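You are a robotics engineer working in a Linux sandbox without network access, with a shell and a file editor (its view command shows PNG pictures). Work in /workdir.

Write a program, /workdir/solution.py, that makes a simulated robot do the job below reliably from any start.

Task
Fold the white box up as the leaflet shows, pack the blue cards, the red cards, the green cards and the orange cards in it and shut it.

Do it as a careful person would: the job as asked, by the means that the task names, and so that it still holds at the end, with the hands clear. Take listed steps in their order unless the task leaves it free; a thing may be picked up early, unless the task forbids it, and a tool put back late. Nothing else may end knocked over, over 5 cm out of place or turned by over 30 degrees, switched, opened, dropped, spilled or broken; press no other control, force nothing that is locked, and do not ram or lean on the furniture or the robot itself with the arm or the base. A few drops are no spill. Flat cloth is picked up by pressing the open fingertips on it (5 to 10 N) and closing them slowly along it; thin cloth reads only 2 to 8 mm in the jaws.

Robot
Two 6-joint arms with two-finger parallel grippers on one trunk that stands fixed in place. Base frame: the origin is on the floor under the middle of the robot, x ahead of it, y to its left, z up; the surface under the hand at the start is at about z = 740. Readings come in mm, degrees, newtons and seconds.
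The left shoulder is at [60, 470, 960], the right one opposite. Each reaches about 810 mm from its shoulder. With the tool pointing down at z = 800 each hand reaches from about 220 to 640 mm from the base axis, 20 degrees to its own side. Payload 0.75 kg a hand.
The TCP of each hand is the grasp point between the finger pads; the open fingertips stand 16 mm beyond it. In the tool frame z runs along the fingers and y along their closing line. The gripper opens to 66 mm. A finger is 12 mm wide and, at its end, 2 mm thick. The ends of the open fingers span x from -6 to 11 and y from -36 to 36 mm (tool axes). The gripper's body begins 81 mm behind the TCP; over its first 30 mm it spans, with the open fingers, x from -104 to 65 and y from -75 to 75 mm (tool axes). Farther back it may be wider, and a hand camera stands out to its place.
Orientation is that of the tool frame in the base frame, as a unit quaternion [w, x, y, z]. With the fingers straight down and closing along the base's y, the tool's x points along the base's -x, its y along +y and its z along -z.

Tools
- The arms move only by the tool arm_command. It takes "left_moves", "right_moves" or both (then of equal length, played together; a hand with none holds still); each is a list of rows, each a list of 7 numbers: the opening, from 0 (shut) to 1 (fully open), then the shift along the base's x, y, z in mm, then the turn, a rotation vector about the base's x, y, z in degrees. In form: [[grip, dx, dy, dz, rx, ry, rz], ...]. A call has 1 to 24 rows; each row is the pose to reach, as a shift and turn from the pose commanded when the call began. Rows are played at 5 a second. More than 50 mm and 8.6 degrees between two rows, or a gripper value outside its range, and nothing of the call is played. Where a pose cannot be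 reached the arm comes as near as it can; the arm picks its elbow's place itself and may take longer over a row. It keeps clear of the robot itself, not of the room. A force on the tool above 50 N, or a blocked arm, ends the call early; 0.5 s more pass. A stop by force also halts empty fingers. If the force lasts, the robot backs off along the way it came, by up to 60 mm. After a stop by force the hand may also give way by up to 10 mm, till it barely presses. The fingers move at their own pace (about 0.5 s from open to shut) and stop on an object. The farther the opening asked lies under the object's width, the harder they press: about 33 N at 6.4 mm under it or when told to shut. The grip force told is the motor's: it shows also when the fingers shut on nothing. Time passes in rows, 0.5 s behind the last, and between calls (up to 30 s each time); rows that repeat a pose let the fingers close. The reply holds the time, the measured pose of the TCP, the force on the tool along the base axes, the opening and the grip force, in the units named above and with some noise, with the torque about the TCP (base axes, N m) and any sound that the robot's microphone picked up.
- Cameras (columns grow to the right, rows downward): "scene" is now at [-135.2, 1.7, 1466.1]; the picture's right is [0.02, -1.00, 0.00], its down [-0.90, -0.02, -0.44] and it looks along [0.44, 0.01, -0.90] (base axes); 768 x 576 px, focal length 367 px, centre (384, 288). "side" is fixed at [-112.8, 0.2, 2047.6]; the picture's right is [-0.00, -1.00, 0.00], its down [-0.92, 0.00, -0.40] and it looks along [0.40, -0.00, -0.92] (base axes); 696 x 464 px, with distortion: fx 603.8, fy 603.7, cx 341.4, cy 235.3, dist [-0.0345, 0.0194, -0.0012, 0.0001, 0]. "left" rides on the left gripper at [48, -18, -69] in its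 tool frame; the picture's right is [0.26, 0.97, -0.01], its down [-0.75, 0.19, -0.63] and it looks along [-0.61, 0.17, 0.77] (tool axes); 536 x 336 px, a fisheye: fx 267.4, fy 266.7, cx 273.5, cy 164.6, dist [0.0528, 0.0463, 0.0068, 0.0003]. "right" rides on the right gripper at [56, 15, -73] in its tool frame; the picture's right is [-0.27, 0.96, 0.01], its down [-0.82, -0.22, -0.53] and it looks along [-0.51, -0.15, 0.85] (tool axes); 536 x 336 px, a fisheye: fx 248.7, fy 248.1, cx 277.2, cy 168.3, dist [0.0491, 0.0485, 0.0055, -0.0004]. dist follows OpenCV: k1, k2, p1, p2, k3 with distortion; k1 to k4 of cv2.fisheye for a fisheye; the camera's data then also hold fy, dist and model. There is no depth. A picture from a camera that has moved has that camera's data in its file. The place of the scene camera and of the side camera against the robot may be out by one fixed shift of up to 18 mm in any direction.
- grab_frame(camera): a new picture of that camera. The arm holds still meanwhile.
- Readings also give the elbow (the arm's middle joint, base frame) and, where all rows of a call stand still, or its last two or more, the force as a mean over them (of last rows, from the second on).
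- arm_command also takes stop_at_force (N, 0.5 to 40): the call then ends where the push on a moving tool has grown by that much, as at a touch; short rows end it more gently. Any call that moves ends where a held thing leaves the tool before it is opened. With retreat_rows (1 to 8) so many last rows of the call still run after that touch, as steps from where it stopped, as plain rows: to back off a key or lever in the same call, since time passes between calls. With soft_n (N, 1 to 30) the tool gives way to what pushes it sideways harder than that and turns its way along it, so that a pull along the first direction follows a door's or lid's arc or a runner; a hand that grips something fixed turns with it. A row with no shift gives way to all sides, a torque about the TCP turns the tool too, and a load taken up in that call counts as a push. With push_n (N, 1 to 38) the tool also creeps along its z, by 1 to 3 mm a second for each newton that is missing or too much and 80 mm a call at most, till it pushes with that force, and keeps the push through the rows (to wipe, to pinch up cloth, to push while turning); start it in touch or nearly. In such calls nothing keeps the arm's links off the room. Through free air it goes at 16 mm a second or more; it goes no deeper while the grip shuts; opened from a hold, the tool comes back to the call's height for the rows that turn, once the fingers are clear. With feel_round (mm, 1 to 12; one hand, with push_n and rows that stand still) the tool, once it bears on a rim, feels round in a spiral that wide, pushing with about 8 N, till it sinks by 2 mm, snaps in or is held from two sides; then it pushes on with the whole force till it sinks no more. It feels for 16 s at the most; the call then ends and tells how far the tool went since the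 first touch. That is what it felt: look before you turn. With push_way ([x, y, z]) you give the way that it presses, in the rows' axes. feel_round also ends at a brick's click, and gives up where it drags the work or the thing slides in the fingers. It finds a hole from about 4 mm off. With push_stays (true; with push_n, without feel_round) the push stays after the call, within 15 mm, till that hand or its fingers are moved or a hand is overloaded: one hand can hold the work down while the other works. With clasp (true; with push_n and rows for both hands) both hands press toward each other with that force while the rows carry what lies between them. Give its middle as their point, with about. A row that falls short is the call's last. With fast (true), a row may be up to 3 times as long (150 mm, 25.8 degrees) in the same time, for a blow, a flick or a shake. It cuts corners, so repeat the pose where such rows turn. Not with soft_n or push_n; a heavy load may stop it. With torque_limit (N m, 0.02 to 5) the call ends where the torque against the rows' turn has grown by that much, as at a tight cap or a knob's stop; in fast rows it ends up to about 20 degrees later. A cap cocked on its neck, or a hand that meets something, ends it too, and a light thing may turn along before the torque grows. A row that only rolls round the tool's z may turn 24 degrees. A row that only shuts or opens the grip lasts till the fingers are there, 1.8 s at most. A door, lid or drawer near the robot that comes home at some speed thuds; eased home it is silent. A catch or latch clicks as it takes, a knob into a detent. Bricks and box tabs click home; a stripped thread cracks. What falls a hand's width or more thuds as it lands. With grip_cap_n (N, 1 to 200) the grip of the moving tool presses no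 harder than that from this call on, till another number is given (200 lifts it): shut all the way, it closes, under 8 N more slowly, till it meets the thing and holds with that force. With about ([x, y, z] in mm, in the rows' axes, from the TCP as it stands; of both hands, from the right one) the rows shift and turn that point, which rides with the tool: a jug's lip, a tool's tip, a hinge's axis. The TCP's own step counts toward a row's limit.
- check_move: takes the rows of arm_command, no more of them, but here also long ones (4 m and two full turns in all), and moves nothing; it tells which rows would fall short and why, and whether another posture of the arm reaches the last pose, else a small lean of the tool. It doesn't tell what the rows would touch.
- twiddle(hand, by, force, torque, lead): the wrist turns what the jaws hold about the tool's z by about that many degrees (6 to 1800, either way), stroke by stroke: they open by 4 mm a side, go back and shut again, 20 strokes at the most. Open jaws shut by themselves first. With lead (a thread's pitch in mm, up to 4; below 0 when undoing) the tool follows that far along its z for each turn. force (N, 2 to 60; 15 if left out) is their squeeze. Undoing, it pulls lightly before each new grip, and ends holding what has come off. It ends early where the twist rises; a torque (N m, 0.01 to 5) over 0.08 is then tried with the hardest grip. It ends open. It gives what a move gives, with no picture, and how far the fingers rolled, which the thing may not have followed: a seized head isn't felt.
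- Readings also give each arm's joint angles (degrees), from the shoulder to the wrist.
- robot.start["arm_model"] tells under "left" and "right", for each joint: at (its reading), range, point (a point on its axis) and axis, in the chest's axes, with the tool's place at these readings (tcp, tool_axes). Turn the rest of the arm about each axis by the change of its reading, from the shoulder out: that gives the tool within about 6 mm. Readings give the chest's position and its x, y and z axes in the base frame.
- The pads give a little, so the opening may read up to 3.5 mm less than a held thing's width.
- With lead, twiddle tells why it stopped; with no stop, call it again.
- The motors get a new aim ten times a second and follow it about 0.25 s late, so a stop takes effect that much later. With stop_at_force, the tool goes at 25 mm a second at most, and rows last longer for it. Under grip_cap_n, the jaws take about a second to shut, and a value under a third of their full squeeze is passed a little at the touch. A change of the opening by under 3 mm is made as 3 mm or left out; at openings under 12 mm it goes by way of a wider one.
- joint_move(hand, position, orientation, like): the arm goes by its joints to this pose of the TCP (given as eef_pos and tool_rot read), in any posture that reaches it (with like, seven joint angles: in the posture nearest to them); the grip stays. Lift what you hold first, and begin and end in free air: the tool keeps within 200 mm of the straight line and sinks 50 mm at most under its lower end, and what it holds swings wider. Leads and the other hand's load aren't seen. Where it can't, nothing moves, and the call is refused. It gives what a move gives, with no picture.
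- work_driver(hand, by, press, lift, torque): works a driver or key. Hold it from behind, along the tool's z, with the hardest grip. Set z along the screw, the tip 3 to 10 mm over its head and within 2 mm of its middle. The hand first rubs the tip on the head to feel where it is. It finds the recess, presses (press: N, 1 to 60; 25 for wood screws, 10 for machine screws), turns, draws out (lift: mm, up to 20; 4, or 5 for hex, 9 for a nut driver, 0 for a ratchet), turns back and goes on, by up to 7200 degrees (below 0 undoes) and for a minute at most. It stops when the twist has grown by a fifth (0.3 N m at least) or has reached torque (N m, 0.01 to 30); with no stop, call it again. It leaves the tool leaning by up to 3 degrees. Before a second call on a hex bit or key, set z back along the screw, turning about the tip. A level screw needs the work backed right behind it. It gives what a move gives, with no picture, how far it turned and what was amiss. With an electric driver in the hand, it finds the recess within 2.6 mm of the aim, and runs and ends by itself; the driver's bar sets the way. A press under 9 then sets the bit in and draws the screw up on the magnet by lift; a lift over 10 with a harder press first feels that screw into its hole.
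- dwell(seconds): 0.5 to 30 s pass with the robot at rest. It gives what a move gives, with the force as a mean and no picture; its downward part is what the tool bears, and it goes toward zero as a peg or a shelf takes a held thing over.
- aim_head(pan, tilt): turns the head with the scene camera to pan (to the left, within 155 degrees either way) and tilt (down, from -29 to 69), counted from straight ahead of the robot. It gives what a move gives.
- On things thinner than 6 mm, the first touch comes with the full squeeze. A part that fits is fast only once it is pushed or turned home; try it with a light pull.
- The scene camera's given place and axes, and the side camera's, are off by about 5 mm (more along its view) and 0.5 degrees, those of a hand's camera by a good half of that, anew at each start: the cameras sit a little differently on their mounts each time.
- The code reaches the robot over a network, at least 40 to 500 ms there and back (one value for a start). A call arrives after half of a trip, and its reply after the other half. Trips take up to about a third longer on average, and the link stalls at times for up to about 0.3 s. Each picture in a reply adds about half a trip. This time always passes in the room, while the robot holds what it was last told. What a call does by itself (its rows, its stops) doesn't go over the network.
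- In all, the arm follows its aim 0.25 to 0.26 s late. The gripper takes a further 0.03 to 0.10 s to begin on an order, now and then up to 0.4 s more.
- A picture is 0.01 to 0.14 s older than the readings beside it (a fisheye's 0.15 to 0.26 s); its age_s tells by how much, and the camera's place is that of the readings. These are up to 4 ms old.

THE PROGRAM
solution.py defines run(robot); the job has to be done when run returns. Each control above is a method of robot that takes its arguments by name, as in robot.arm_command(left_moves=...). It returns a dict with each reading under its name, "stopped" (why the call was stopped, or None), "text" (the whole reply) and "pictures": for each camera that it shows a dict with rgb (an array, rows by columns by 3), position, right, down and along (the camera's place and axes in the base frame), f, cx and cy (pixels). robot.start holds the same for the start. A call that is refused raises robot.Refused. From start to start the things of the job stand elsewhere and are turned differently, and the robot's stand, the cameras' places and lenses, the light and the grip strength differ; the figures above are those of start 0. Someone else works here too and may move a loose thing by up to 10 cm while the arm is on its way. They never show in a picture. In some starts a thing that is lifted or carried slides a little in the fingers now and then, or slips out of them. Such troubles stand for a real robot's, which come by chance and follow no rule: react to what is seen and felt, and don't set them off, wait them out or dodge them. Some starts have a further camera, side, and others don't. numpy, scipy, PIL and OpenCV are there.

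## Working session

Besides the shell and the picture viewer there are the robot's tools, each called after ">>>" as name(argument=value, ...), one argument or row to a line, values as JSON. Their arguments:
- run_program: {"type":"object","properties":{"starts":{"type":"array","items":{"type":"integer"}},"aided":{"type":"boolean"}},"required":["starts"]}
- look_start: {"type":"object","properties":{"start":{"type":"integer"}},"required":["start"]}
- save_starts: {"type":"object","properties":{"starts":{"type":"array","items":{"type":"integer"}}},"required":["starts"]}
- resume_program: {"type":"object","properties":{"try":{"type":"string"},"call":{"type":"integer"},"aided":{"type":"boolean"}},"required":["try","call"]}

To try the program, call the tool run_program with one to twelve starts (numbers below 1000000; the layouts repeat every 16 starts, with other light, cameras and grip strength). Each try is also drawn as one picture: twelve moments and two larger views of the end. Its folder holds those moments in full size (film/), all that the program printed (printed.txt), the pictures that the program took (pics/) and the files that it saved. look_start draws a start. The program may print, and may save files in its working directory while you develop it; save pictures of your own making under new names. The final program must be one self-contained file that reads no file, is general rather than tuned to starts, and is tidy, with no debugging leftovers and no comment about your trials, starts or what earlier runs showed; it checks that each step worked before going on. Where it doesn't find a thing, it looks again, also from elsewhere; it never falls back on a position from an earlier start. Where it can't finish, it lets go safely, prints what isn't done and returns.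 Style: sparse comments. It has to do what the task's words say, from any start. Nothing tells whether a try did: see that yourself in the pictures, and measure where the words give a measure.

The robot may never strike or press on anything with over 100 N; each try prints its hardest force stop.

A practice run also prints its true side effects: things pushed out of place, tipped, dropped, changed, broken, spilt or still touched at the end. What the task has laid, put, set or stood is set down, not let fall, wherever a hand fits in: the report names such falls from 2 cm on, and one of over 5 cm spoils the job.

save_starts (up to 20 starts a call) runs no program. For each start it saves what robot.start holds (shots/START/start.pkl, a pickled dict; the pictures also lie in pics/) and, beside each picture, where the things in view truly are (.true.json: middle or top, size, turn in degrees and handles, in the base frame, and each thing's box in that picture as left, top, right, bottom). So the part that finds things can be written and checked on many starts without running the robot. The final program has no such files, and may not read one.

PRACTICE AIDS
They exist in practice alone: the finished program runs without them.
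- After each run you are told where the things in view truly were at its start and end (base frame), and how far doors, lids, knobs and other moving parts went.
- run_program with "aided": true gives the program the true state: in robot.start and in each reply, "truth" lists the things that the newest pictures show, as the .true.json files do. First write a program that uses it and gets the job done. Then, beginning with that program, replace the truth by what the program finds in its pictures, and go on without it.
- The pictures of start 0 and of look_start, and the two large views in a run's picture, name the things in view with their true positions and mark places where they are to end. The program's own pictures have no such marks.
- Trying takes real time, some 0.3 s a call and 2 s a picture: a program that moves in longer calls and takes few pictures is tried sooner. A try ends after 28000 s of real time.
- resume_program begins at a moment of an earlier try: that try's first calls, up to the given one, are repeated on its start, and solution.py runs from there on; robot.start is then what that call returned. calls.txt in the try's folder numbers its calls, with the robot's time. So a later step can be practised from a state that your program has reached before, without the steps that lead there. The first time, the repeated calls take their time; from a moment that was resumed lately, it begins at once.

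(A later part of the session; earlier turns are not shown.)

>>> run_program(
  starts=[9,14,2,12,13,11,15,7],
  aided=true,
)

```text
start 9: the program ran to its end; ended at 1029 s after 554 calls; force stops 0; side effects: none; picture: runs/060_start9/film.png
truly, at the start (base frame, mm): white box middle [420.0, -64.0, 745.0], turned -14.0 degrees; blue cards middle [456.0, -349.0, 752.0], turned -167.0 degrees; white box inside top [420.0, -62.0, 746.0], turned -14.0 degrees; red cards middle [527.0, 320.0, 752.0], turned -91.0 degrees; green cards middle [413.0, 316.0, 752.0], turned -129.0 degrees; orange cards middle [293.0, -338.0, 752.0], turned -112.0 degrees; white box left back ear middle [319.0, 71.0, 745.0], turned to 0.0 degrees (shut 90.0, open 0.0); white box wall top middle [387.0, -194.0, 745.0], turned to -0.0 degrees (shut 90.0, open 0.0); white box front wall middle [394.0, -167.0, 745.0], turned to -0.0 degrees (shut 90.0, open 0.0); white box inner wall middle [380.0, -220.0, 745.0], turned to -0.0 degrees (shut 90.0, open 0.0); white box left lid wing middle [355.0, 170.0, 745.0], turned to 0.0 degrees (shut 90.0, open 0.0); white box right front ear middle [520.0, -200.0, 745.0], turned to -0.0 degrees (shut 90.0, open 0.0); white box back wall middle [446.0, 39.0, 745.0], turned to -0.0 degrees (shut 90.0, open 0.0); white box left side middle [293.0, -31.0, 745.0], turned to 0.0 degrees (shut 90.0, open 0.0); white box lid middle [471.0, 137.0, 745.0], turned to 0.0 degrees (shut 90.0, open 0.0); white box left front ear middle [267.0, -136.0, 745.0], turned to -0.0 degrees (shut 90.0, open 0.0)
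truly, at the end (base frame, mm): white box middle [401.0, -24.0, 745.0], turned -1.0 degrees; blue cards middle [359.0, -27.0, 755.0], turned 89.0 degrees; white box inside top [401.0, -22.0, 746.0], turned -1.0 degrees; red cards middle [442.0, -23.0, 755.0], turned -91.0 degrees; green cards middle [440.0, -25.0, 772.0], turned -90.0 degrees; orange cards middle [359.0, -24.0, 772.0], turned 89.0 degrees; white box left front ear middle [323.0, -101.0, 770.0], turned to 89.6 degrees (shut 90.0, open 0.0); white box wall top middle [400.0, -103.0, 794.0], turned to 85.9 degrees (shut 90.0, open 0.0); white box front wall middle [400.0, -106.0, 770.0], turned to 89.4 degrees (shut 90.0, open 0.0); white box inner wall middle [400.0, -99.0, 770.0], turned to 93.3 degrees (shut 90.0, open 0.0); white box lid flap middle [400.0, -94.0, 773.0], turned to 86.7 degrees (shut 90.0, open 0.0); white box left back ear middle [324.0, 56.0, 770.0], turned to 89.4 degrees (shut 90.0, open 0.0); white box back wall middle [403.0, 59.0, 770.0], turned to 87.5 degrees (shut 90.0, open 0.0); white box right front ear middle [478.0, -104.0, 770.0], turned to 89.6 degrees (shut 90.0, open 0.0); white box left side middle [295.0, -22.0, 770.0], turned to 89.8 degrees (shut 90.0, open 0.0); white box left lid wing middle [299.0, -18.0, 774.0], turned to 89.6 degrees (shut 90.0, open 0.0)
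truly, parts that move: white box left back ear turns from 90 (shut) to 0 (open) degrees: 0 at the start, -9 to 172 on the way, 89.4 at the end; white box wall top turns from 90 (shut) to 0 (open) degrees: -0 at the start, -0 to 157.4 on the way, 85.9 at the end; white box front wall turns from 90 (shut) to 0 (open) degrees: -0 at the start, -0 to 91.5 on the way, 89.4 at the end; white box inner wall turns from 90 (shut) to 0 (open) degrees: -0 at the start, -0 to 108.4 on the way, 93.3 at the end; white box left lid wing turns from 90 (shut) to 0 (open) degrees: 0 at the start, 0 to 172 on the way, 89.6 at the end; white box right front ear turns from 90 (shut) to 0 (open) degrees: -0 at the start, -0.2 to 172 on the way, 89.6 at the end; white box back wall turns from 90 (shut) to 0 (open) degrees: -0 at the start, -0.7 to 90.6 on the way, 87.5 at the end; white box left side turns from 90 (shut) to 0 (open) degrees: 0 at the start, 0 to 136.9 on the way, 89.8 at the end
DONE

start 14: the program ran to its end; ended at 1141 s after 588 calls; force stops 0; side effects: none; picture: runs/060_start14/film.png
truly, at the start (base frame, mm): white box middle [425.0, -101.0, 748.0], turned -5.0 degrees; blue cards middle [399.0, 328.0, 757.0], turned 85.0 degrees; white box inside top [425.0, -100.0, 750.0], turned -5.0 degrees; red cards middle [622.0, 289.0, 757.0], turned -141.0 degrees; green cards middle [274.0, -397.0, 757.0], turned -91.0 degrees; orange cards middle [496.0, -389.0, 757.0], turned 33.0 degrees; white box left back ear middle [305.0, 16.0, 748.0], turned to 0.0 degrees (shut 90.0, open 0.0); white box left lid wing middle [325.0, 119.0, 748.0], turned to 0.0 degrees (shut 90.0, open 0.0); white box wall top middle [413.0, -235.0, 748.0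], turned to -0.0 degrees (shut 90.0, open 0.0); white box front wall middle [415.0, -207.0, 748.0], turned to -0.0 degrees (shut 90.0, open 0.0); white box inner wall middle [410.0, -262.0, 748.0], turned to -0.0 degrees (shut 90.0, open 0.0); white box left front ear middle [285.0, -196.0, 748.0], turned to -0.0 degrees (shut 90.0, open 0.0); white box left side middle [295.0, -89.0, 748.0], turned to 0.0 degrees (shut 90.0, open 0.0); white box back wall middle [435.0, 4.0, 748.0], turned to -0.0 degrees (shut 90.0, open 0.0); white box lid middle [445.0, 105.0, 748.0], turned to 0.0 degrees (shut 90.0, open 0.0); white box right front ear middle [546.0, -221.0, 748.0], turned to -0.0 degrees (shut 90.0, open 0.0)
truly, at the end (base frame, mm): white box middle [396.0, -16.0, 748.0], turned -2.0 degrees; blue cards middle [354.0, -11.0, 760.0], turned 88.0 degrees; white box inside top [396.0, -15.0, 750.0], turned -2.0 degrees; red cards middle [433.0, -8.0, 760.0], turned 89.0 degrees; green cards middle [432.0, -21.0, 779.0], turned 88.0 degrees; orange cards middle [354.0, -12.0, 779.0], turned -92.0 degrees; white box wall top middle [393.0, -95.0, 797.0], turned to 94.1 degrees (shut 90.0, open 0.0); white box front wall middle [393.0, -98.0, 773.0], turned to 89.4 degrees (shut 90.0, open 0.0); white box inner wall middle [393.0, -91.0, 773.0], turned to 85.0 degrees (shut 90.0, open 0.0); white box left front ear middle [316.0, -92.0, 773.0], turned to 89.6 degrees (shut 90.0, open 0.0); white box right front ear middle [471.0, -97.0, 773.0], turned to 89.6 degrees (shut 90.0, open 0.0); white box lid middle [399.0, 70.0, 860.0], turned to 57.0 degrees (shut 90.0, open 0.0); white box lid flap middle [398.0, 54.0, 949.0], turned to -48.2 degrees (shut 90.0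, open 0.0); white box left side middle [289.0, -13.0, 773.0], turned to 90.2 degrees (shut 90.0, open 0.0); white box right side middle [502.0, -20.0, 773.0], turned to 89.6 degrees (shut 90.0, open 0.0); white box back wall middle [399.0, 80.0, 768.0], turned to 52.2 degrees (shut 90.0, open 0.0)
truly, parts that move: white box left back ear turns from 90 (shut) to 0 (open) degrees: 0 at the start, -12.1 to 172 on the way, 89.3 at the end; white box left lid wing turns from 90 (shut) to 0 (open) degrees: 0 at the start, 0 to 172 on the way, 89.4 at the end; white box wall top turns from 90 (shut) to 0 (open) degrees: -0 at the start, -0 to 157.5 on the way, 94.1 at the end; white box front wall turns from 90 (shut) to 0 (open) degrees: -0 at the start, -0 to 91.5 on the way, 89.4 at the end; white box inner wall turns from 90 (shut) to 0 (open) degrees: -0 at the start, -0 to 108.8 on the way, 85 at the end; white box left front ear turns from 90 (shut) to 0 (open) degrees: -0 at the start, -3.7 to 172 on the way, 89.6 at the end; white box left side turns from 90 (shut) to 0 (open) degrees: 0 at the start, 0 to 136.5 on the way, 90.2 at the end; white box back wall turns from 90 (shut) to 0 (open) degrees: -0 at the start, -0.2 to 90.6 on the way, 52.2 at the end
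EXC

start 2: the program ran to its end; ended at 1082 s after 512 calls; force stops 0; side effects: none; picture: runs/060_start2/film.png
truly, at the start (base frame, mm): white box middle [397.0, -72.0, 749.0], turned 14.0 degrees; blue cards middle [385.0, -375.0, 757.0], turned 126.0 degrees; white box inside top [397.0, -70.0, 750.0], turned 14.0 degrees; red cards middle [650.0, -230.0, 757.0], turned 118.0 degrees; green cards middle [271.0, 359.0, 757.0], turned -46.0 degrees; orange cards middle [431.0, 387.0, 757.0], turned -110.0 degrees; white box left side middle [270.0, -104.0, 749.0], turned to 0.0 degrees (shut 90.0, open 0.0); white box left front ear middle [296.0, -208.0, 749.0], turned to -0.0 degrees (shut 90.0, open 0.0); white box front wall middle [423.0, -175.0, 749.0], turned to -0.0 degrees (shut 90.0, open 0.0); white box wall top middle [430.0, -202.0, 749.0], turned to -0.0 degrees (shut 90.0, open 0.0); white box inner wall middle [437.0, -229.0, 749.0], turned to -0.0 degrees (shut 90.0, open 0.0); white box left back ear middle [244.0, -2.0, 749.0], turned to 0.0 degrees (shut 90.0, open 0.0); white box back wall middle [371.0, 31.0, 749.0], turned to -0.0 degrees (shut 90.0, open 0.0); white box right side middle [524.0, -40.0, 749.0], turned to 0.0 degrees (shut 90.0, open 0.0); white box right front ear middle [550.0, -144.0, 749.0], turned to -0.0 degrees (shut 90.0, open 0.0); white box left lid wing middle [228.0, 102.0, 749.0], turned to 0.0 degrees (shut 90.0, open 0.0)
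truly, at the end (base frame, mm): white box middle [406.0, -22.0, 749.0], turned 0.0 degrees; blue cards middle [362.0, -23.0, 760.0], turned -90.0 degrees; white box inside top [406.0, -20.0, 750.0], turned 0.0 degrees; red cards middle [445.0, -25.0, 760.0], turned -90.0 degrees; green cards middle [444.0, -19.0, 778.0], turned 90.0 degrees; orange cards middle [363.0, -19.0, 778.0], turned 89.0 degrees; white box left front ear middle [328.0, -100.0, 774.0], turned to 89.6 degrees (shut 90.0, open 0.0); white box wall top middle [405.0, -100.0, 798.0], turned to 95.0 degrees (shut 90.0, open 0.0); white box front wall middle [405.0, -104.0, 774.0], turned to 89.4 degrees (shut 90.0, open 0.0); white box inner wall middle [405.0, -96.0, 773.0], turned to 84.2 degrees (shut 90.0, open 0.0); white box lid flap middle [405.0, -92.0, 774.0], turned to 85.7 degrees (shut 90.0, open 0.0); white box left back ear middle [327.0, 57.0, 773.0], turned to 89.4 degrees (shut 90.0, open 0.0); white box right front ear middle [483.0, -101.0, 774.0], turned to 89.6 degrees (shut 90.0, open 0.0); white box back wall middle [406.0, 61.0, 774.0], turned to 87.5 degrees (shut 90.0, open 0.0); white box left side middle [299.0, -21.0, 774.0], turned to 89.7 degrees (shut 90.0, open 0.0); white box left lid wing middle [304.0, -17.0, 777.0], turned to 89.9 degrees (shut 90.0, open 0.0)
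truly, parts that move: white box left side turns from 90 (shut) to 0 (open) degrees: 0 at the start, 0 to 137.7 on the way, 89.7 at the end; white box left front ear turns from 90 (shut) to 0 (open) degrees: -0 at the start, -5.2 to 172 on the way, 89.6 at the end; white box front wall turns from 90 (shut) to 0 (open) degrees: -0 at the start, -0 to 91.5 on the way, 89.4 at the end; white box wall top turns from 90 (shut) to 0 (open) degrees: -0 at the start, -0 to 157.9 on the way, 95 at the end; white box inner wall turns from 90 (shut) to 0 (open) degrees: -0 at the start, -0 to 107.9 on the way, 84.2 at the end; white box left back ear turns from 90 (shut) to 0 (open) degrees: 0 at the start, -13.6 to 172 on the way, 89.4 at the end; white box back wall turns from 90 (shut) to 0 (open) degrees: -0 at the start, -0.6 to 90.6 on the way, 87.5 at the end; white box right side turns from 90 (shut) to 0 (open) degrees: 0 at the start, 0 to 134.7 on the way, 89.7 at the end
DONE

start 12: the program ran to its end; ended at 365 s after 169 calls; force stops 0; side effects: none; picture: runs/060_start12/film.png
truly, at the start (base frame, mm): white box middle [401.0, -1.0, 742.0], turned 7.0 degrees; blue cards middle [533.0, 395.0, 749.0], turned 81.0 degrees; white box inside top [401.0, 0.0, 743.0], turned 7.0 degrees; red cards middle [432.0, -282.0, 749.0], turned 125.0 degrees; green cards middle [311.0, 410.0, 749.0], turned -127.0 degrees; orange cards middle [641.0, -221.0, 749.0], turned -64.0 degrees; white box lid flap middle [362.0, 300.0, 742.0], turned to 0.0 degrees (shut 90.0, open 0.0); white box right lid wing middle [494.0, 223.0, 742.0], turned to 0.0 degrees (shut 90.0, open 0.0); white box lid middle [374.0, 204.0, 742.0], turned to 0.0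 degrees (shut 90.0, open 0.0); white box back wall middle [387.0, 104.0, 742.0], turned to -0.0 degrees (shut 90.0, open 0.0); white box right back ear middle [517.0, 120.0, 742.0], turned to 0.0 degrees (shut 90.0, open 0.0); white box left lid wing middle [254.0, 192.0, 742.0], turned to 0.0 degrees (shut 90.0, open 0.0); white box left side middle [271.0, -18.0, 742.0], turned to 0.0 degrees (shut 90.0, open 0.0); white box left front ear middle [285.0, -125.0, 742.0], turned to -0.0 degrees (shut 90.0, open 0.0); white box front wall middle [415.0, -107.0, 742.0], turned to -0.0 degrees (shut 90.0, open 0.0); white box wall top middle [418.0, -135.0, 742.0], turned to -0.0 degrees (shut 90.0, open 0.0)
truly, at the end (base frame, mm): white box middle [420.0, -73.0, 742.0], turned -1.0 degrees; blue cards middle [533.0, 395.0, 749.0], turned 81.0 degrees; white box inside top [421.0, -71.0, 743.0], turned -1.0 degrees; red cards middle [431.0, -328.0, 749.0], turned 1.0 degrees; green cards middle [311.0, 410.0, 749.0], turned -127.0 degrees; orange cards middle [580.0, -316.0, 749.0], turned 1.0 degrees; white box lid flap middle [424.0, 231.0, 742.0], turned to -0.0 degrees (shut 90.0, open 0.0); white box inner wall middle [419.0, -234.0, 742.0], turned to -0.0 degrees (shut 90.0, open 0.0); white box wall top middle [419.0, -207.0, 742.0], turned to 0.1 degrees (shut 90.0, open 0.0); white box front wall middle [419.0, -179.0, 742.0], turned to 0.3 degrees (shut 90.0, open 0.0); white box right front ear middle [535.0, -181.0, 764.0], turned to -1.1 degrees (shut 90.0, open 0.0); white box lid middle [423.0, 135.0, 742.0], turned to -0.0 degrees (shut 90.0, open 0.0); white box left front ear middle [288.0, -179.0, 742.0], turned to 0.0 degrees (shut 90.0, open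 0.0); white box right lid wing middle [544.0, 136.0, 742.0], turned to 0.0 degrees (shut 90.0, open 0.0); white box left lid wing middle [302.0, 139.0, 742.0], turned to 0.0 degrees (shut 90.0, open 0.0); white box right side middle [536.0, -74.0, 765.0], turned to 69.4 degrees (shut 90.0, open 0.0)
truly, parts that move: white box lid flap turns from 90 (shut) to 0 (open) degrees: 0 at the start, 0 to 0 on the way, -0 at the end; white box right lid wing turns from 90 (shut) to 0 (open) degrees: 0 at the start, 0 to 0 on the way, 0 at the end; white box lid turns from 90 (shut) to 0 (open) degrees: 0 at the start, 0 to 1.4 on the way, -0 at the end; white box back wall turns from 90 (shut) to 0 (open) degrees: -0 at the start, -0 to 1 on the way, 0 at the end; white box right back ear turns from 90 (shut) to 0 (open) degrees: 0 at the start, -1.1 to 1.1 on the way, -1.1 at the end; white box left lid wing turns from 90 (shut) to 0 (open) degrees: 0 at the start, 0 to 0 on the way, 0 at the end; white box left side turns from 90 (shut) to 0 (open) degrees: 0 at the start, 0 to 13.5 on the way, 1.3 at the end; white box left front ear turns from 90 (shut) to 0 (open) degrees: -0 at the start, -0 to -0 on the way, 0 at the end
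EXC

start 13: the program ran to its end; ended at 1128 s after 590 calls; force stops 0; side effects: none; picture: runs/060_start13/film.png
truly, at the start (base frame, mm): white box middle [459.0, -86.0, 737.0], turned -2.0 degrees; blue cards middle [580.0, 426.0, 745.0], turned 0.0 degrees; white box inside top [459.0, -84.0, 739.0], turned -2.0 degrees; red cards middle [684.0, -368.0, 745.0], turned -60.0 degrees; green cards middle [380.0, -359.0, 745.0], turned -142.0 degrees; orange cards middle [468.0, 308.0, 745.0], turned 147.0 degrees; white box inner wall middle [455.0, -247.0, 737.0], turned to -0.0 degrees (shut 90.0, open 0.0); white box wall top middle [455.0, -220.0, 737.0], turned to -0.0 degrees (shut 90.0, open 0.0); white box front wall middle [456.0, -192.0, 737.0], turned to -0.0 degrees (shut 90.0, open 0.0); white box right front ear middle [587.0, -197.0, 737.0], turned to -0.0 degrees (shut 90.0, open 0.0); white box left front ear middle [325.0, -189.0, 737.0], turned to -0.0 degrees (shut 90.0, open 0.0); white box left lid wing middle [345.0, 128.0, 737.0], turned to 0.0 degrees (shut 90.0, open 0.0); white box left back ear middle [331.0, 24.0, 737.0], turned to 0.0 degrees (shut 90.0, open 0.0); white box lid middle [465.0, 121.0, 737.0], turned to 0.0 degrees (shut 90.0, open 0.0); white box right side middle [590.0, -90.0, 737.0], turned to 0.0 degrees (shut 90.0, open 0.0); white box left side middle [328.0, -82.0, 737.0], turned to 0.0 degrees (shut 90.0, open 0.0)
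truly, at the end (base frame, mm): white box middle [408.0, -32.0, 737.0], turned -1.0 degrees; blue cards middle [366.0, -33.0, 748.0], turned -92.0 degrees; white box inside top [408.0, -30.0, 739.0], turned -1.0 degrees; red cards middle [448.0, -25.0, 748.0], turned 89.0 degrees; green cards middle [448.0, -65.0, 768.0], turned 89.0 degrees; orange cards middle [369.0, -31.0, 766.0], turned -91.0 degrees; white box wall top middle [406.0, -110.0, 786.0], turned to 88.1 degrees (shut 90.0, open 0.0); white box lid flap middle [407.0, -102.0, 781.0], turned to 89.7 degrees (shut 90.0, open 0.0); white box front wall middle [406.0, -114.0, 762.0], turned to 89.4 degrees (shut 90.0, open 0.0); white box inner wall middle [406.0, -107.0, 762.0], turned to 92.4 degrees (shut 90.0, open 0.0); white box right front ear middle [484.0, -112.0, 762.0], turned to 89.6 degrees (shut 90.0, open 0.0); white box left front ear middle [329.0, -109.0, 762.0], turned to 89.6 degrees (shut 90.0, open 0.0); white box lid middle [408.0, -24.0, 794.0], turned to 87.3 degrees (shut 90.0, open 0.0); white box right lid wing middle [511.0, -31.0, 775.0], turned to 87.6 degrees (shut 90.0, open 0.0); white box right side middle [515.0, -34.0, 762.0], turned to 89.0 degrees (shut 90.0, open 0.0); white box left lid wing middle [305.0, -27.0, 775.0], turned to 88.5 degrees (shut 90.0, open 0.0)
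truly, parts that move: white box inner wall turns from 90 (shut) to 0 (open) degrees: -0 at the start, -0 to 109.5 on the way, 92.4 at the end; white box wall top turns from 90 (shut) to 0 (open) degrees: -0 at the start, -0 to 156.7 on the way, 88.1 at the end; white box front wall turns from 90 (shut) to 0 (open) degrees: -0 at the start, -0 to 91.5 on the way, 89.4 at the end; white box right front ear turns from 90 (shut) to 0 (open) degrees: -0 at the start, -0.7 to 172 on the way, 89.6 at the end; white box left front ear turns from 90 (shut) to 0 (open) degrees: -0 at the start, -5.7 to 172 on the way, 89.6 at the end; white box left lid wing turns from 90 (shut) to 0 (open) degrees: 0 at the start, -1.5 to 172 on the way, 88.5 at the end; white box left back ear turns from 90 (shut) to 0 (open) degrees: 0 at the start, -12.8 to 172 on the way, 89.4 at the end; white box lid turns from 90 (shut) to 0 (open) degrees: 0 at the start, -0.6 to 87.5 on the way, 87.3 at the end
EXC

start 11: the program ran to its end; ended at 1023 s after 542 calls; force stops 0; side effects: none; picture: runs/060_start11/film.png
truly, at the start (base frame, mm): white box middle [444.0, -25.0, 751.0], turned -9.0 degrees; blue cards middle [711.0, 284.0, 759.0], turned -15.0 degrees; white box inside top [445.0, -23.0, 753.0], turned -9.0 degrees; red cards middle [461.0, -294.0, 759.0], turned -95.0 degrees; green cards middle [335.0, 339.0, 759.0], turned -119.0 degrees; orange cards middle [622.0, -263.0, 759.0], turned 171.0 degrees; white box left back ear middle [332.0, 101.0, 751.0], turned to 0.0 degrees (shut 90.0, open 0.0); white box left lid wing middle [359.0, 202.0, 751.0], turned to 0.0 degrees (shut 90.0, open 0.0); white box left side middle [315.0, -4.0,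 751.0], turned to 0.0 degrees (shut 90.0, open 0.0); white box back wall middle [462.0, 80.0, 751.0], turned to -0.0 degrees (shut 90.0, open 0.0); white box lid middle [478.0, 179.0, 751.0], turned to 0.0 degrees (shut 90.0, open 0.0); white box left front ear middle [298.0, -110.0, 751.0], turned to -0.0 degrees (shut 90.0, open 0.0); white box wall top middle [422.0, -157.0, 751.0], turned to -0.0 degrees (shut 90.0, open 0.0); white box front wall middle [427.0, -130.0, 751.0], turned to -0.0 degrees (shut 90.0, open 0.0); white box inner wall middle [418.0, -184.0, 751.0], turned to -0.0 degrees (shut 90.0, open 0.0); white box lid flap middle [494.0, 275.0, 751.0], turned to 0.0 degrees (shut 90.0, open 0.0)
truly, at the end (base frame, mm): white box middle [409.0, -32.0, 751.0], turned -2.0 degrees; blue cards middle [370.0, -26.0, 762.0], turned -91.0 degrees; white box inside top [409.0, -30.0, 753.0], turned -2.0 degrees; red cards middle [449.0, -32.0, 762.0], turned 88.0 degrees; green cards middle [451.0, -34.0, 779.0], turned -92.0 degrees; orange cards middle [367.0, -33.0, 779.0], turned -92.0 degrees; white box left front ear middle [330.0, -108.0, 776.0], turned to 89.6 degrees (shut 90.0, open 0.0); white box wall top middle [407.0, -110.0, 800.0], turned to 86.6 degrees (shut 90.0, open 0.0); white box front wall middle [407.0, -113.0, 776.0], turned to 89.4 degrees (shut 90.0, open 0.0); white box inner wall middle [407.0, -106.0, 777.0], turned to 92.6 degrees (shut 90.0, open 0.0); white box lid flap middle [407.0, -102.0, 776.0], turned to 86.0 degrees (shut 90.0, open 0.0); white box left back ear middle [333.0, 49.0, 776.0], turned to 91.0 degrees (shut 90.0, open 0.0); white box right front ear middle [484.0, -112.0, 776.0], turned to 89.6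 degrees (shut 90.0, open 0.0); white box left side middle [303.0, -28.0, 776.0], turned to 89.5 degrees (shut 90.0, open 0.0); white box left lid wing middle [308.0, -24.0, 779.0], turned to 90.4 degrees (shut 90.0, open 0.0); white box back wall middle [412.0, 51.0, 776.0], turned to 87.7 degrees (shut 90.0, open 0.0)
truly, parts that move: white box left back ear turns from 90 (shut) to 0 (open) degrees: 0 at the start, -11.1 to 172 on the way, 91 at the end; white box left lid wing turns from 90 (shut) to 0 (open) degrees: 0 at the start, -0.4 to 172 on the way, 90.4 at the end; white box left side turns from 90 (shut) to 0 (open) degrees: 0 at the start, -0.8 to 136.3 on the way, 89.5 at the end; white box back wall turns from 90 (shut) to 0 (open) degrees: -0 at the start, -0.6 to 90.6 on the way, 87.7 at the end; white box lid turns from 90 (shut) to 0 (open) degrees: 0 at the start, 0 to 93.8 on the way, 93.8 at the end; white box left front ear turns from 90 (shut) to 0 (open) degrees: -0 at the start, -2.4 to 172 on the way, 89.6 at the end; white box wall top turns from 90 (shut) to 0 (open) degrees: -0 at the start, -0 to 154.3 on the way, 86.6 at the end; white box front wall turns from 90 (shut) to 0 (open) degrees: -0 at the start, -0.1 to 91.5 on the way, 89.4 at the end
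DONE

start 15: the program ran to its end; ended at 1123 s after 590 calls; force stops 0; side effects: none; picture: runs/060_start15/film.png
truly, at the start (base frame, mm): white box middle [443.0, -23.0, 744.0], turned 11.0 degrees; blue cards middle [389.0, 352.0, 752.0], turned 121.0 degrees; white box inside top [442.0, -22.0, 746.0], turned 11.0 degrees; red cards middle [663.0, -284.0, 752.0], turned -17.0 degrees; green cards middle [408.0, -383.0, 752.0], turned -88.0 degrees; orange cards middle [526.0, 308.0, 752.0], turned 2.0 degrees; white box left front ear middle [334.0, -153.0, 744.0], turned to -0.0 degrees (shut 90.0, open 0.0); white box wall top middle [468.0, -155.0, 744.0], turned to -0.0 degrees (shut 90.0, open 0.0); white box inner wall middle [473.0, -182.0, 744.0], turned to -0.0 degrees (shut 90.0, open 0.0); white box front wall middle [462.0, -128.0, 744.0], turned to -0.0 degrees (shut 90.0, open 0.0); white box left side middle [314.0, -48.0, 744.0], turned to 0.0 degrees (shut 90.0, open 0.0); white box left back ear middle [294.0, 56.0, 744.0], turned to 0.0 degrees (shut 90.0, open 0.0); white box left lid wing middle [285.0, 161.0, 744.0], turned to 0.0 degrees (shut 90.0, open 0.0); white box right front ear middle [591.0, -104.0, 744.0], turned to -0.0 degrees (shut 90.0, open 0.0); white box back wall middle [423.0, 81.0, 744.0], turned to -0.0 degrees (shut 90.0, open 0.0); white box lid middle [404.0, 180.0, 744.0], turned to 0.0 degrees (shut 90.0, open 0.0)
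truly, at the end (base frame, mm): white box middle [395.0, 17.0, 744.0], turned 0.0 degrees; blue cards middle [350.0, 21.0, 755.0], turned 90.0 degrees; white box inside top [395.0, 19.0, 746.0], turned 0.0 degrees; red cards middle [434.0, 13.0, 755.0], turned 90.0 degrees; green cards middle [433.0, 13.0, 772.0], turned 89.0 degrees; orange cards middle [351.0, 18.0, 772.0], turned -90.0 degrees; white box wall top middle [396.0, -61.0, 793.0], turned to 91.7 degrees (shut 90.0, open 0.0); white box front wall middle [396.0, -65.0, 769.0], turned to 89.4 degrees (shut 90.0, open 0.0); white box inner wall middle [396.0, -58.0, 769.0], turned to 87.4 degrees (shut 90.0, open 0.0); white box right front ear middle [473.0, -61.0, 769.0], turned to 89.6 degrees (shut 90.0, open 0.0); white box left front ear middle [318.0, -62.0, 769.0], turned to 89.6 degrees (shut 90.0, open 0.0); white box lid middle [395.0, 102.0, 855.0], turned to 58.4 degrees (shut 90.0, open 0.0); white box lid flap middle [395.0, 94.0, 936.0], turned to -82.5 degrees (shut 90.0, open 0.0); white box right side middle [502.0, 18.0, 769.0], turned to 89.7 degrees (shut 90.0, open 0.0); white box left side middle [288.0, 16.0, 769.0], turned to 89.7 degrees (shut 90.0, open 0.0); white box back wall middle [395.0, 114.0, 764.0], turned to 52.0 degrees (shut 90.0, open 0.0)
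truly, parts that move: white box left front ear turns from 90 (shut) to 0 (open) degrees: -0 at the start, -6.6 to 172 on the way, 89.6 at the end; white box wall top turns from 90 (shut) to 0 (open) degrees: -0 at the start, -0 to 157.5 on the way, 91.7 at the end; white box inner wall turns from 90 (shut) to 0 (open) degrees: -0 at the start, -0 to 114.1 on the way, 87.4 at the end; white box front wall turns from 90 (shut) to 0 (open) degrees: -0 at the start, -0 to 91.6 on the way, 89.4 at the end; white box left side turns from 90 (shut) to 0 (open) degrees: 0 at the start, -0.1 to 137.8 on the way, 89.7 at the end; white box left back ear turns from 90 (shut) to 0 (open) degrees: 0 at the start, -18.8 to 172 on the way, 88.6 at the end; white box left lid wing turns from 90 (shut) to 0 (open) degrees: 0 at the start, -0.1 to 172 on the way, 89.4 at the end; white box right front ear turns from 90 (shut) to 0 (open) degrees: -0 at the start, -0.6 to 172 on the way, 89.6 at the end
EXC

start 7: the program ran to its end; ended at 1180 s after 620 calls; force stops 0; side effects: none; picture: runs/060_start7/film.png
truly, at the start (base frame, mm): white box middle [490.0, -18.0, 747.0], turned -3.0 degrees; blue cards middle [533.0, 363.0, 755.0], turned 51.0 degrees; white box inside top [490.0, -16.0, 748.0], turned -3.0 degrees; red cards middle [523.0, -344.0, 755.0], turned -115.0 degrees; green cards middle [405.0, 371.0, 755.0], turned -165.0 degrees; orange cards middle [331.0, -349.0, 755.0], turned 101.0 degrees; white box left lid wing middle [380.0, 198.0, 747.0], turned to 0.0 degrees (shut 90.0, open 0.0); white box left back ear middle [364.0, 94.0, 747.0], turned to 0.0 degrees (shut 90.0, open 0.0); white box lid middle [500.0, 189.0, 747.0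], turned to 0.0 degrees (shut 90.0, open 0.0); white box back wall middle [495.0, 88.0, 747.0], turned to -0.0 degrees (shut 90.0, open 0.0); white box lid flap middle [505.0, 286.0, 747.0], turned to 0.0 degrees (shut 90.0, open 0.0); white box left side middle [359.0, -11.0, 747.0], turned to 0.0 degrees (shut 90.0, open 0.0); white box left front ear middle [354.0, -119.0, 747.0], turned to -0.0 degrees (shut 90.0, open 0.0); white box right lid wing middle [621.0, 186.0, 747.0], turned to 0.0 degrees (shut 90.0, open 0.0); white box right back ear middle [626.0, 81.0, 747.0], turned to 0.0 degrees (shut 90.0, open 0.0); white box front wall middle [485.0, -124.0, 747.0], turned to -0.0 degrees (shut 90.0, open 0.0)
truly, at the end (base frame, mm): white box middle [412.0, -23.0, 747.0], turned 1.0 degrees; blue cards middle [371.0, -15.0, 758.0], turned -90.0 degrees; white box inside top [412.0, -22.0, 748.0], turned 1.0 degrees; red cards middle [452.0, -20.0, 758.0], turned -90.0 degrees; green cards middle [452.0, -19.0, 776.0], turned -89.0 degrees; orange cards middle [371.0, -23.0, 776.0], turned -90.0 degrees; white box wall top middle [414.0, -102.0, 796.0], turned to 92.1 degrees (shut 90.0, open 0.0); white box front wall middle [414.0, -105.0, 772.0], turned to 89.4 degrees (shut 90.0, open 0.0); white box inner wall middle [414.0, -98.0, 772.0], turned to 87.1 degrees (shut 90.0, open 0.0); white box right front ear middle [491.0, -101.0, 772.0], turned to 89.6 degrees (shut 90.0, open 0.0); white box left front ear middle [336.0, -103.0, 771.0], turned to 89.6 degrees (shut 90.0, open 0.0); white box lid middle [411.0, 68.0, 859.0], turned to 53.3 degrees (shut 90.0, open 0.0); white box lid flap middle [411.0, 34.0, 948.0], turned to 26.5 degrees (shut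 90.0, open 0.0); white box right side middle [519.0, -22.0, 772.0], turned to 89.4 degrees (shut 90.0, open 0.0); white box left side middle [306.0, -25.0, 772.0], turned to 90.0 degrees (shut 90.0, open 0.0); white box back wall middle [411.0, 73.0, 766.0], turned to 52.0 degrees (shut 90.0, open 0.0)
truly, parts that move: white box left lid wing turns from 90 (shut) to 0 (open) degrees: 0 at the start, 0 to 172 on the way, 89.4 at the end; white box left back ear turns from 90 (shut) to 0 (open) degrees: 0 at the start, -11.4 to 172 on the way, 91.9 at the end; white box lid turns from 90 (shut) to 0 (open) degrees: 0 at the start, -0.6 to 88.5 on the way, 53.3 at the end; white box back wall turns from 90 (shut) to 0 (open) degrees: -0 at the start, -0.9 to 90.6 on the way, 52 at the end; white box lid flap turns from 90 (shut) to 0 (open) degrees: 0 at the start, -0.5 to 125.1 on the way, 26.5 at the end; white box left side turns from 90 (shut) to 0 (open) degrees: 0 at the start, 0 to 137.4 on the way, 90 at the end; white box left front ear turns from 90 (shut) to 0 (open) degrees: -0 at the start, -5.1 to 172 on the way, 89.6 at the end; white box right lid wing turns from 90 (shut) to 0 (open) degrees: 0 at the start, 0 to 172 on the way, 88.7 at the end
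packing the red cards: a finger landed on the red cards
shutting the lid: the box does not look as it should
shutting the lid: the box does not look as it should
shutting the lid: the box does not look as it should
EXC
```

```bash
cd /workdir; W=170 ./lg 'TROUBLE|AGAIN|CKPT (shut)|DONE|Trace|hook'
```

```text
## runs/060_start11 05:13
541 == CKPT shutting t=1017 | 
542 DONE
## runs/060_start12 05:13
51 hook orange [-82.7 -35.6   0. ] 20
126 AGAIN folding the near side
148 AGAIN folding the near side
169 AGAIN folding the near side
169 Traceback (most recent call last):  line 1852, in run main(job, RESUME and RESUME[0])  line 1892, in main job.insist(*s, tries=TRIES)  line 1348, in insist raise Unfi
## runs/060_start13 05:13
242 AGAIN raising the front wall
449 hook red [-88.7 -15.1   0. ] 20
556 AGAIN shutting the lid
573 AGAIN shutting the lid
590 AGAIN shutting the lid
590 Traceback (most recent call last):  line 1852, in run main(job, RESUME and RESUME[0])  line 1892, in main job.insist(*s, tries=TRIES)  line 1348, in insist raise Unfi
## runs/060_start14 05:13
383 AGAIN folding the flap
535 AGAIN shutting the lid
563 AGAIN shutting the lid
588 AGAIN shutting the lid
588 Traceback (most recent call last):  line 1852, in run main(job, RESUME and RESUME[0])  line 1892, in main job.insist(*s, tries=TRIES)  line 1348, in insist raise Unfi
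## runs/060_start15 05:13
532 AGAIN shutting the lid
562 AGAIN shutting the lid
590 AGAIN shutting the lid
590 Traceback (most recent call last):  line 1852, in run main(job, RESUME and RESUME[0])  line 1892, in main job.insist(*s, tries=TRIES)  line 1348, in insist raise Unfi
## runs/060_start2 05:13
376 hook red [-83.2 -34.3   0. ] 20
485 AGAIN shutting the lid
511 == CKPT shutting t=1076 | 
512 DONE
## runs/060_start7 05:13
431 AGAIN folding the flap
487 TROUBLE packing the red cards a finger landed on the red cards | 
491 AGAIN packing the red cards
586 TROUBLE shutting the lid the box does not look as it should | 
588 AGAIN shutting the lid
602 TROUBLE shutting the lid the box does not look as it should | 
604 AGAIN shutting the lid
618 TROUBLE shutting the lid the box does not look as it should | 
620 AGAIN shutting the lid
620 Traceback (most recent call last):  line 1852, in run main(job, RESUME and RESUME[0])  line 1892, in main job.insist(*s, tries=TRIES)  line 1348, in insist raise Unfi
## runs/060_start9 05:13
553 == CKPT shutting t=1024 | 
554 DONE
```

```bash
cd /workdir; for s in 14 15 7 2; do echo == $s;  grep -A60 'CKPT lifting' runs/060_start$s/log.txt | sed '/AGAIN/q' | cut -c1-150; done; for s in 9 11; do echo == $s;  grep -A60 'CKPT lifting' runs/060_start$s/log.txt | grep -E 'ajar|tuck| in ' | cut -c1-150; done
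```

```text
== 14
504 == CKPT lifting t=995 | 
510 upright (3 82 107) d(3 3 1) F(-4 6 3) g64.5 | (408 -28 748 -1 0) back=84 Lbe=89 lid=8
512 ajar 58 (2 84 40) d(2 0 2) F(-4 6 4) g64.8 | back=90 Lbe=91 lid=58
513 ajar 59 (2 84 39) d(2 1 2) F(-5 6 4) g64.8 | 
514 ajar 60 (1 84 38) d(1 0 1) F(-2 3 5) g64.8 | lid=60
515 ajar 61 (1 85 37) d(1 1 -1) F(-4 4 5) g64.8 | (406 -26 748 -1 0) lid=62
516 ajar 63 (0 85 35) d(0 1 -2) F(-1 1 5) g64.8 | lid=64
518 tuck (-1 -69 90) d(-1 0 3) F(-5 -7 3) g59.8 | (405 -23 748 0 0) lid=66 flap=92
519 in (6 89 35) d(6 5 4) F(-6 13 12) g64.2 | (412 -19 748 -1 0) lid=74 flap=85
524 shut (-1 -52 59) d(-1 1 4) F(-2 -3 11) g59.8 | (404 -18 748 -1 0) lid=88 flap=16
525 shut (-2 -53 58) d(-2 1 3) F(-3 -3 11) g59.8 | flap=6
526 shut (-2 -52 57) d(-2 1 2) F(1 -1 15) g59.8 | inner=88 flap=-0 top=91
527 shut (-2 -52 56) d(-2 1 1) F(0 1 15) g59.8 | inner=86 lid=89 flap=-3 top=93
535 look [43, 40, 39] err -1.5 -0.1 y-0.2 top-11 inner-29 flap+32| back=52 Lbe=89 lid=54 flap=24 Rbe=89
535 AGAIN shutting the lid
== 15
501 == CKPT lifting t=970 | 
506 upright (3 89 182) d(3 2 1) F(-5 5 1) g64.3 | (404 -27 744 0 0) lid=11 top=88
509 ajar 59 (1 83 39) d(1 -1 2) F(-5 5 4) g64.6 | back=91 Lbe=91 lid=59
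510 ajar 60 (1 82 39) d(1 -1 1) F(-3 3 4) g64.6 | 
511 ajar 61 (1 82 38) d(1 -2 1) F(-4 4 4) g64.8 | lid=61
512 ajar 62 (0 82 37) d(0 -2 0) F(-2 2 5) g64.8 | 
513 ajar 63 (0 82 36) d(0 -2 -2) F(0 0 5) g64.8 | lid=64
515 tuck (1 -68 89) d(1 1 1) F(-4 -7 2) g58.8 | (403 -25 744 1 0) back=88 lid=71 flap=92
516 in (4 88 35) d(4 5 3) F(-9 15 14) g63.9 | (407 -22 744 0 0) back=86 inner=89 Lbe=89 lid=79 flap=80 Rbe=89 top=90
521 shut (-2 -51 58) d(-2 2 3) F(1 -1 9) g58.7 | (404 -19 744 0 0) lid=91 flap=4
522 shut (-2 -51 57) d(-2 2 3) F(-1 -1 11) g58.7 | flap=0
523 shut (-2 -52 56) d(-2 2 1) F(0 1 13) g58.7 | flap=-13
524 shut (-2 -52 52) d(-2 1 -3) F(3 3 13) g58.7 | back=88 inner=88 lid=93 flap=-44 top=91
532 look [38, 37, 36] err -2.1 1.7 y-0.8 top-9 inner-31 flap+62| (404 -21 744 0 0) back=52 lid=56 flap=-3
532 AGAIN shutting the lid
== 7
554 == CKPT lifting t=1056 | 
560 upright (2 85 182) d(2 1 0) F(-5 5 0) g64.1 | (412 -28 747 0 0) lid=11
563 ajar 59 (1 84 39) d(1 0 2) F(-5 6 4) g64.1 | (414 -28 747 0 0) back=91 Lbe=91 lid=59
564 ajar 60 (1 84 38) d(1 0 1) F(-4 5 4) g64.3 | 
565 ajar 60 (1 84 38) d(1 0 1) F(-3 5 5) g64.3 | lid=61
566 ajar 61 (1 84 38) d(1 0 0) F(-1 2 5) g64.3 | 
567 ajar 64 (-1 84 34) d(-1 0 -4) F(-2 3 4) g64.6 | (412 -26 747 1 0) lid=66
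569 tuck (3 -70 90) d(3 -1 2) F(-5 -7 3) g60.0 | (412 -24 747 1 0) lid=69 flap=89
570 in (-2 88 29) d(-2 4 -3) F(-5 10 8) g63.8 | (412 -21 747 1 0) lid=83 flap=57
575 shut (1 -51 60) d(1 3 5) F(0 0 9) g59.8 | (412 -19 747 1 0) lid=88 flap=18
576 shut (0 -51 59) d(0 2 4) F(2 3 9) g59.8 | flap=8
577 shut (0 -51 58) d(0 2 3) F(2 2 13) g59.8 | flap=3
578 shut (0 -51 57) d(0 2 2) F(4 4 15) g59.8 | inner=88 flap=-0 top=91
586 look [0, -33, -38] err 6.3 0.4 y0.2 top-10 inner-31 back+39 lid+39 flap+61| back=52 Lbe=89 lid=53 flap=26 Rbe=88
586 TROUBLE shutting the lid the box does not look as it should | 
588 AGAIN shutting the lid
== 2
454 == CKPT lifting t=972 | 
460 upright (4 82 106) d(4 3 0) F(-5 6 2) g64.5 | (406 -28 749 -1 0) back=83 Lbe=89 lid=8
462 ajar 60 (2 83 39) d(2 -1 1) F(-5 6 3) g64.7 | back=91 Lbe=91 lid=57
463 ajar 60 (2 83 38) d(2 -1 1) F(-3 4 7) g64.7 | 
464 ajar 61 (2 83 38) d(2 -1 1) F(-2 3 5) g64.7 | 
465 ajar 62 (2 83 37) d(2 -1 0) F(-1 3 5) g64.9 | lid=60
466 ajar 63 (2 83 36) d(2 -1 -2) F(0 2 6) g64.9 | lid=62
468 tuck (2 -68 90) d(2 1 2) F(-4 -6 3) g59.8 | (404 -25 749 -1 0) back=85 lid=73 flap=89 Rbe=90
469 in (0 83 35) d(0 -1 4) F(-9 14 14) g64.2 | (406 -22 749 -1 0) back=90 flap=93 top=92
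474 shut (1 -32 88) d(1 21 33) F(-2 4 25) g59.8 | (407 -24 749 -1 0) back=88 inner=84 lid=77 flap=88 top=95
475 shut (-1 -31 88) d(-1 23 33) F(-3 3 25) g59.8 | 
476 shut (0 -31 88) d(0 23 33) F(1 6 27) g59.8 | 
477 shut (-1 -30 87) d(-1 24 33) F(-1 8 32) g59.8 | 
485 look [63, -34, 44] err -2.2 0.1 y0.1 top-13 inner-28 back-19 nfe+7| back=71 lid=44 flap=62
485 AGAIN shutting the lid
== 9
533 ajar 59 (0 83 40) d(0 0 2) F(-4 5 4) g64.3 | back=90 Lbe=90 lid=59
534 ajar 59 (1 83 39) d(1 0 2) F(-4 5 6) g64.5 | 
535 ajar 61 (0 83 38) d(0 -1 0) F(-3 4 5) g64.5 | lid=61
536 ajar 62 (0 82 37) d(0 -2 -1) F(0 2 5) g64.3 | 
537 ajar 63 (0 82 36) d(0 -2 -1) F(0 1 5) g64.7 | lid=63
539 tuck (2 -69 91) d(2 0 3) F(-4 -7 3) g60.1 | back=89 lid=66 flap=99
540 in (-1 86 30) d(-1 3 -2) F(-4 9 7) g63.8 | back=87 lid=84 flap=103 Rbe=89
== 11
522 ajar 57 (5 84 41) d(5 1 3) F(-4 6 4) g62.4 | back=91 Lbe=91 lid=53
523 ajar 58 (5 84 40) d(5 1 2) F(-1 4 5) g62.4 | lid=55
524 ajar 60 (4 84 39) d(4 1 1) F(-2 4 5) g62.4 | lid=56
525 ajar 62 (3 84 36) d(3 1 -2) F(-3 5 5) g62.4 | lid=59
527 tuck (2 -71 89) d(2 -1 1) F(-5 -7 2) g60.0 | lid=63 flap=109
528 in (1 84 33) d(1 1 1) F(-5 10 8) g61.6 | lid=75 flap=122
```

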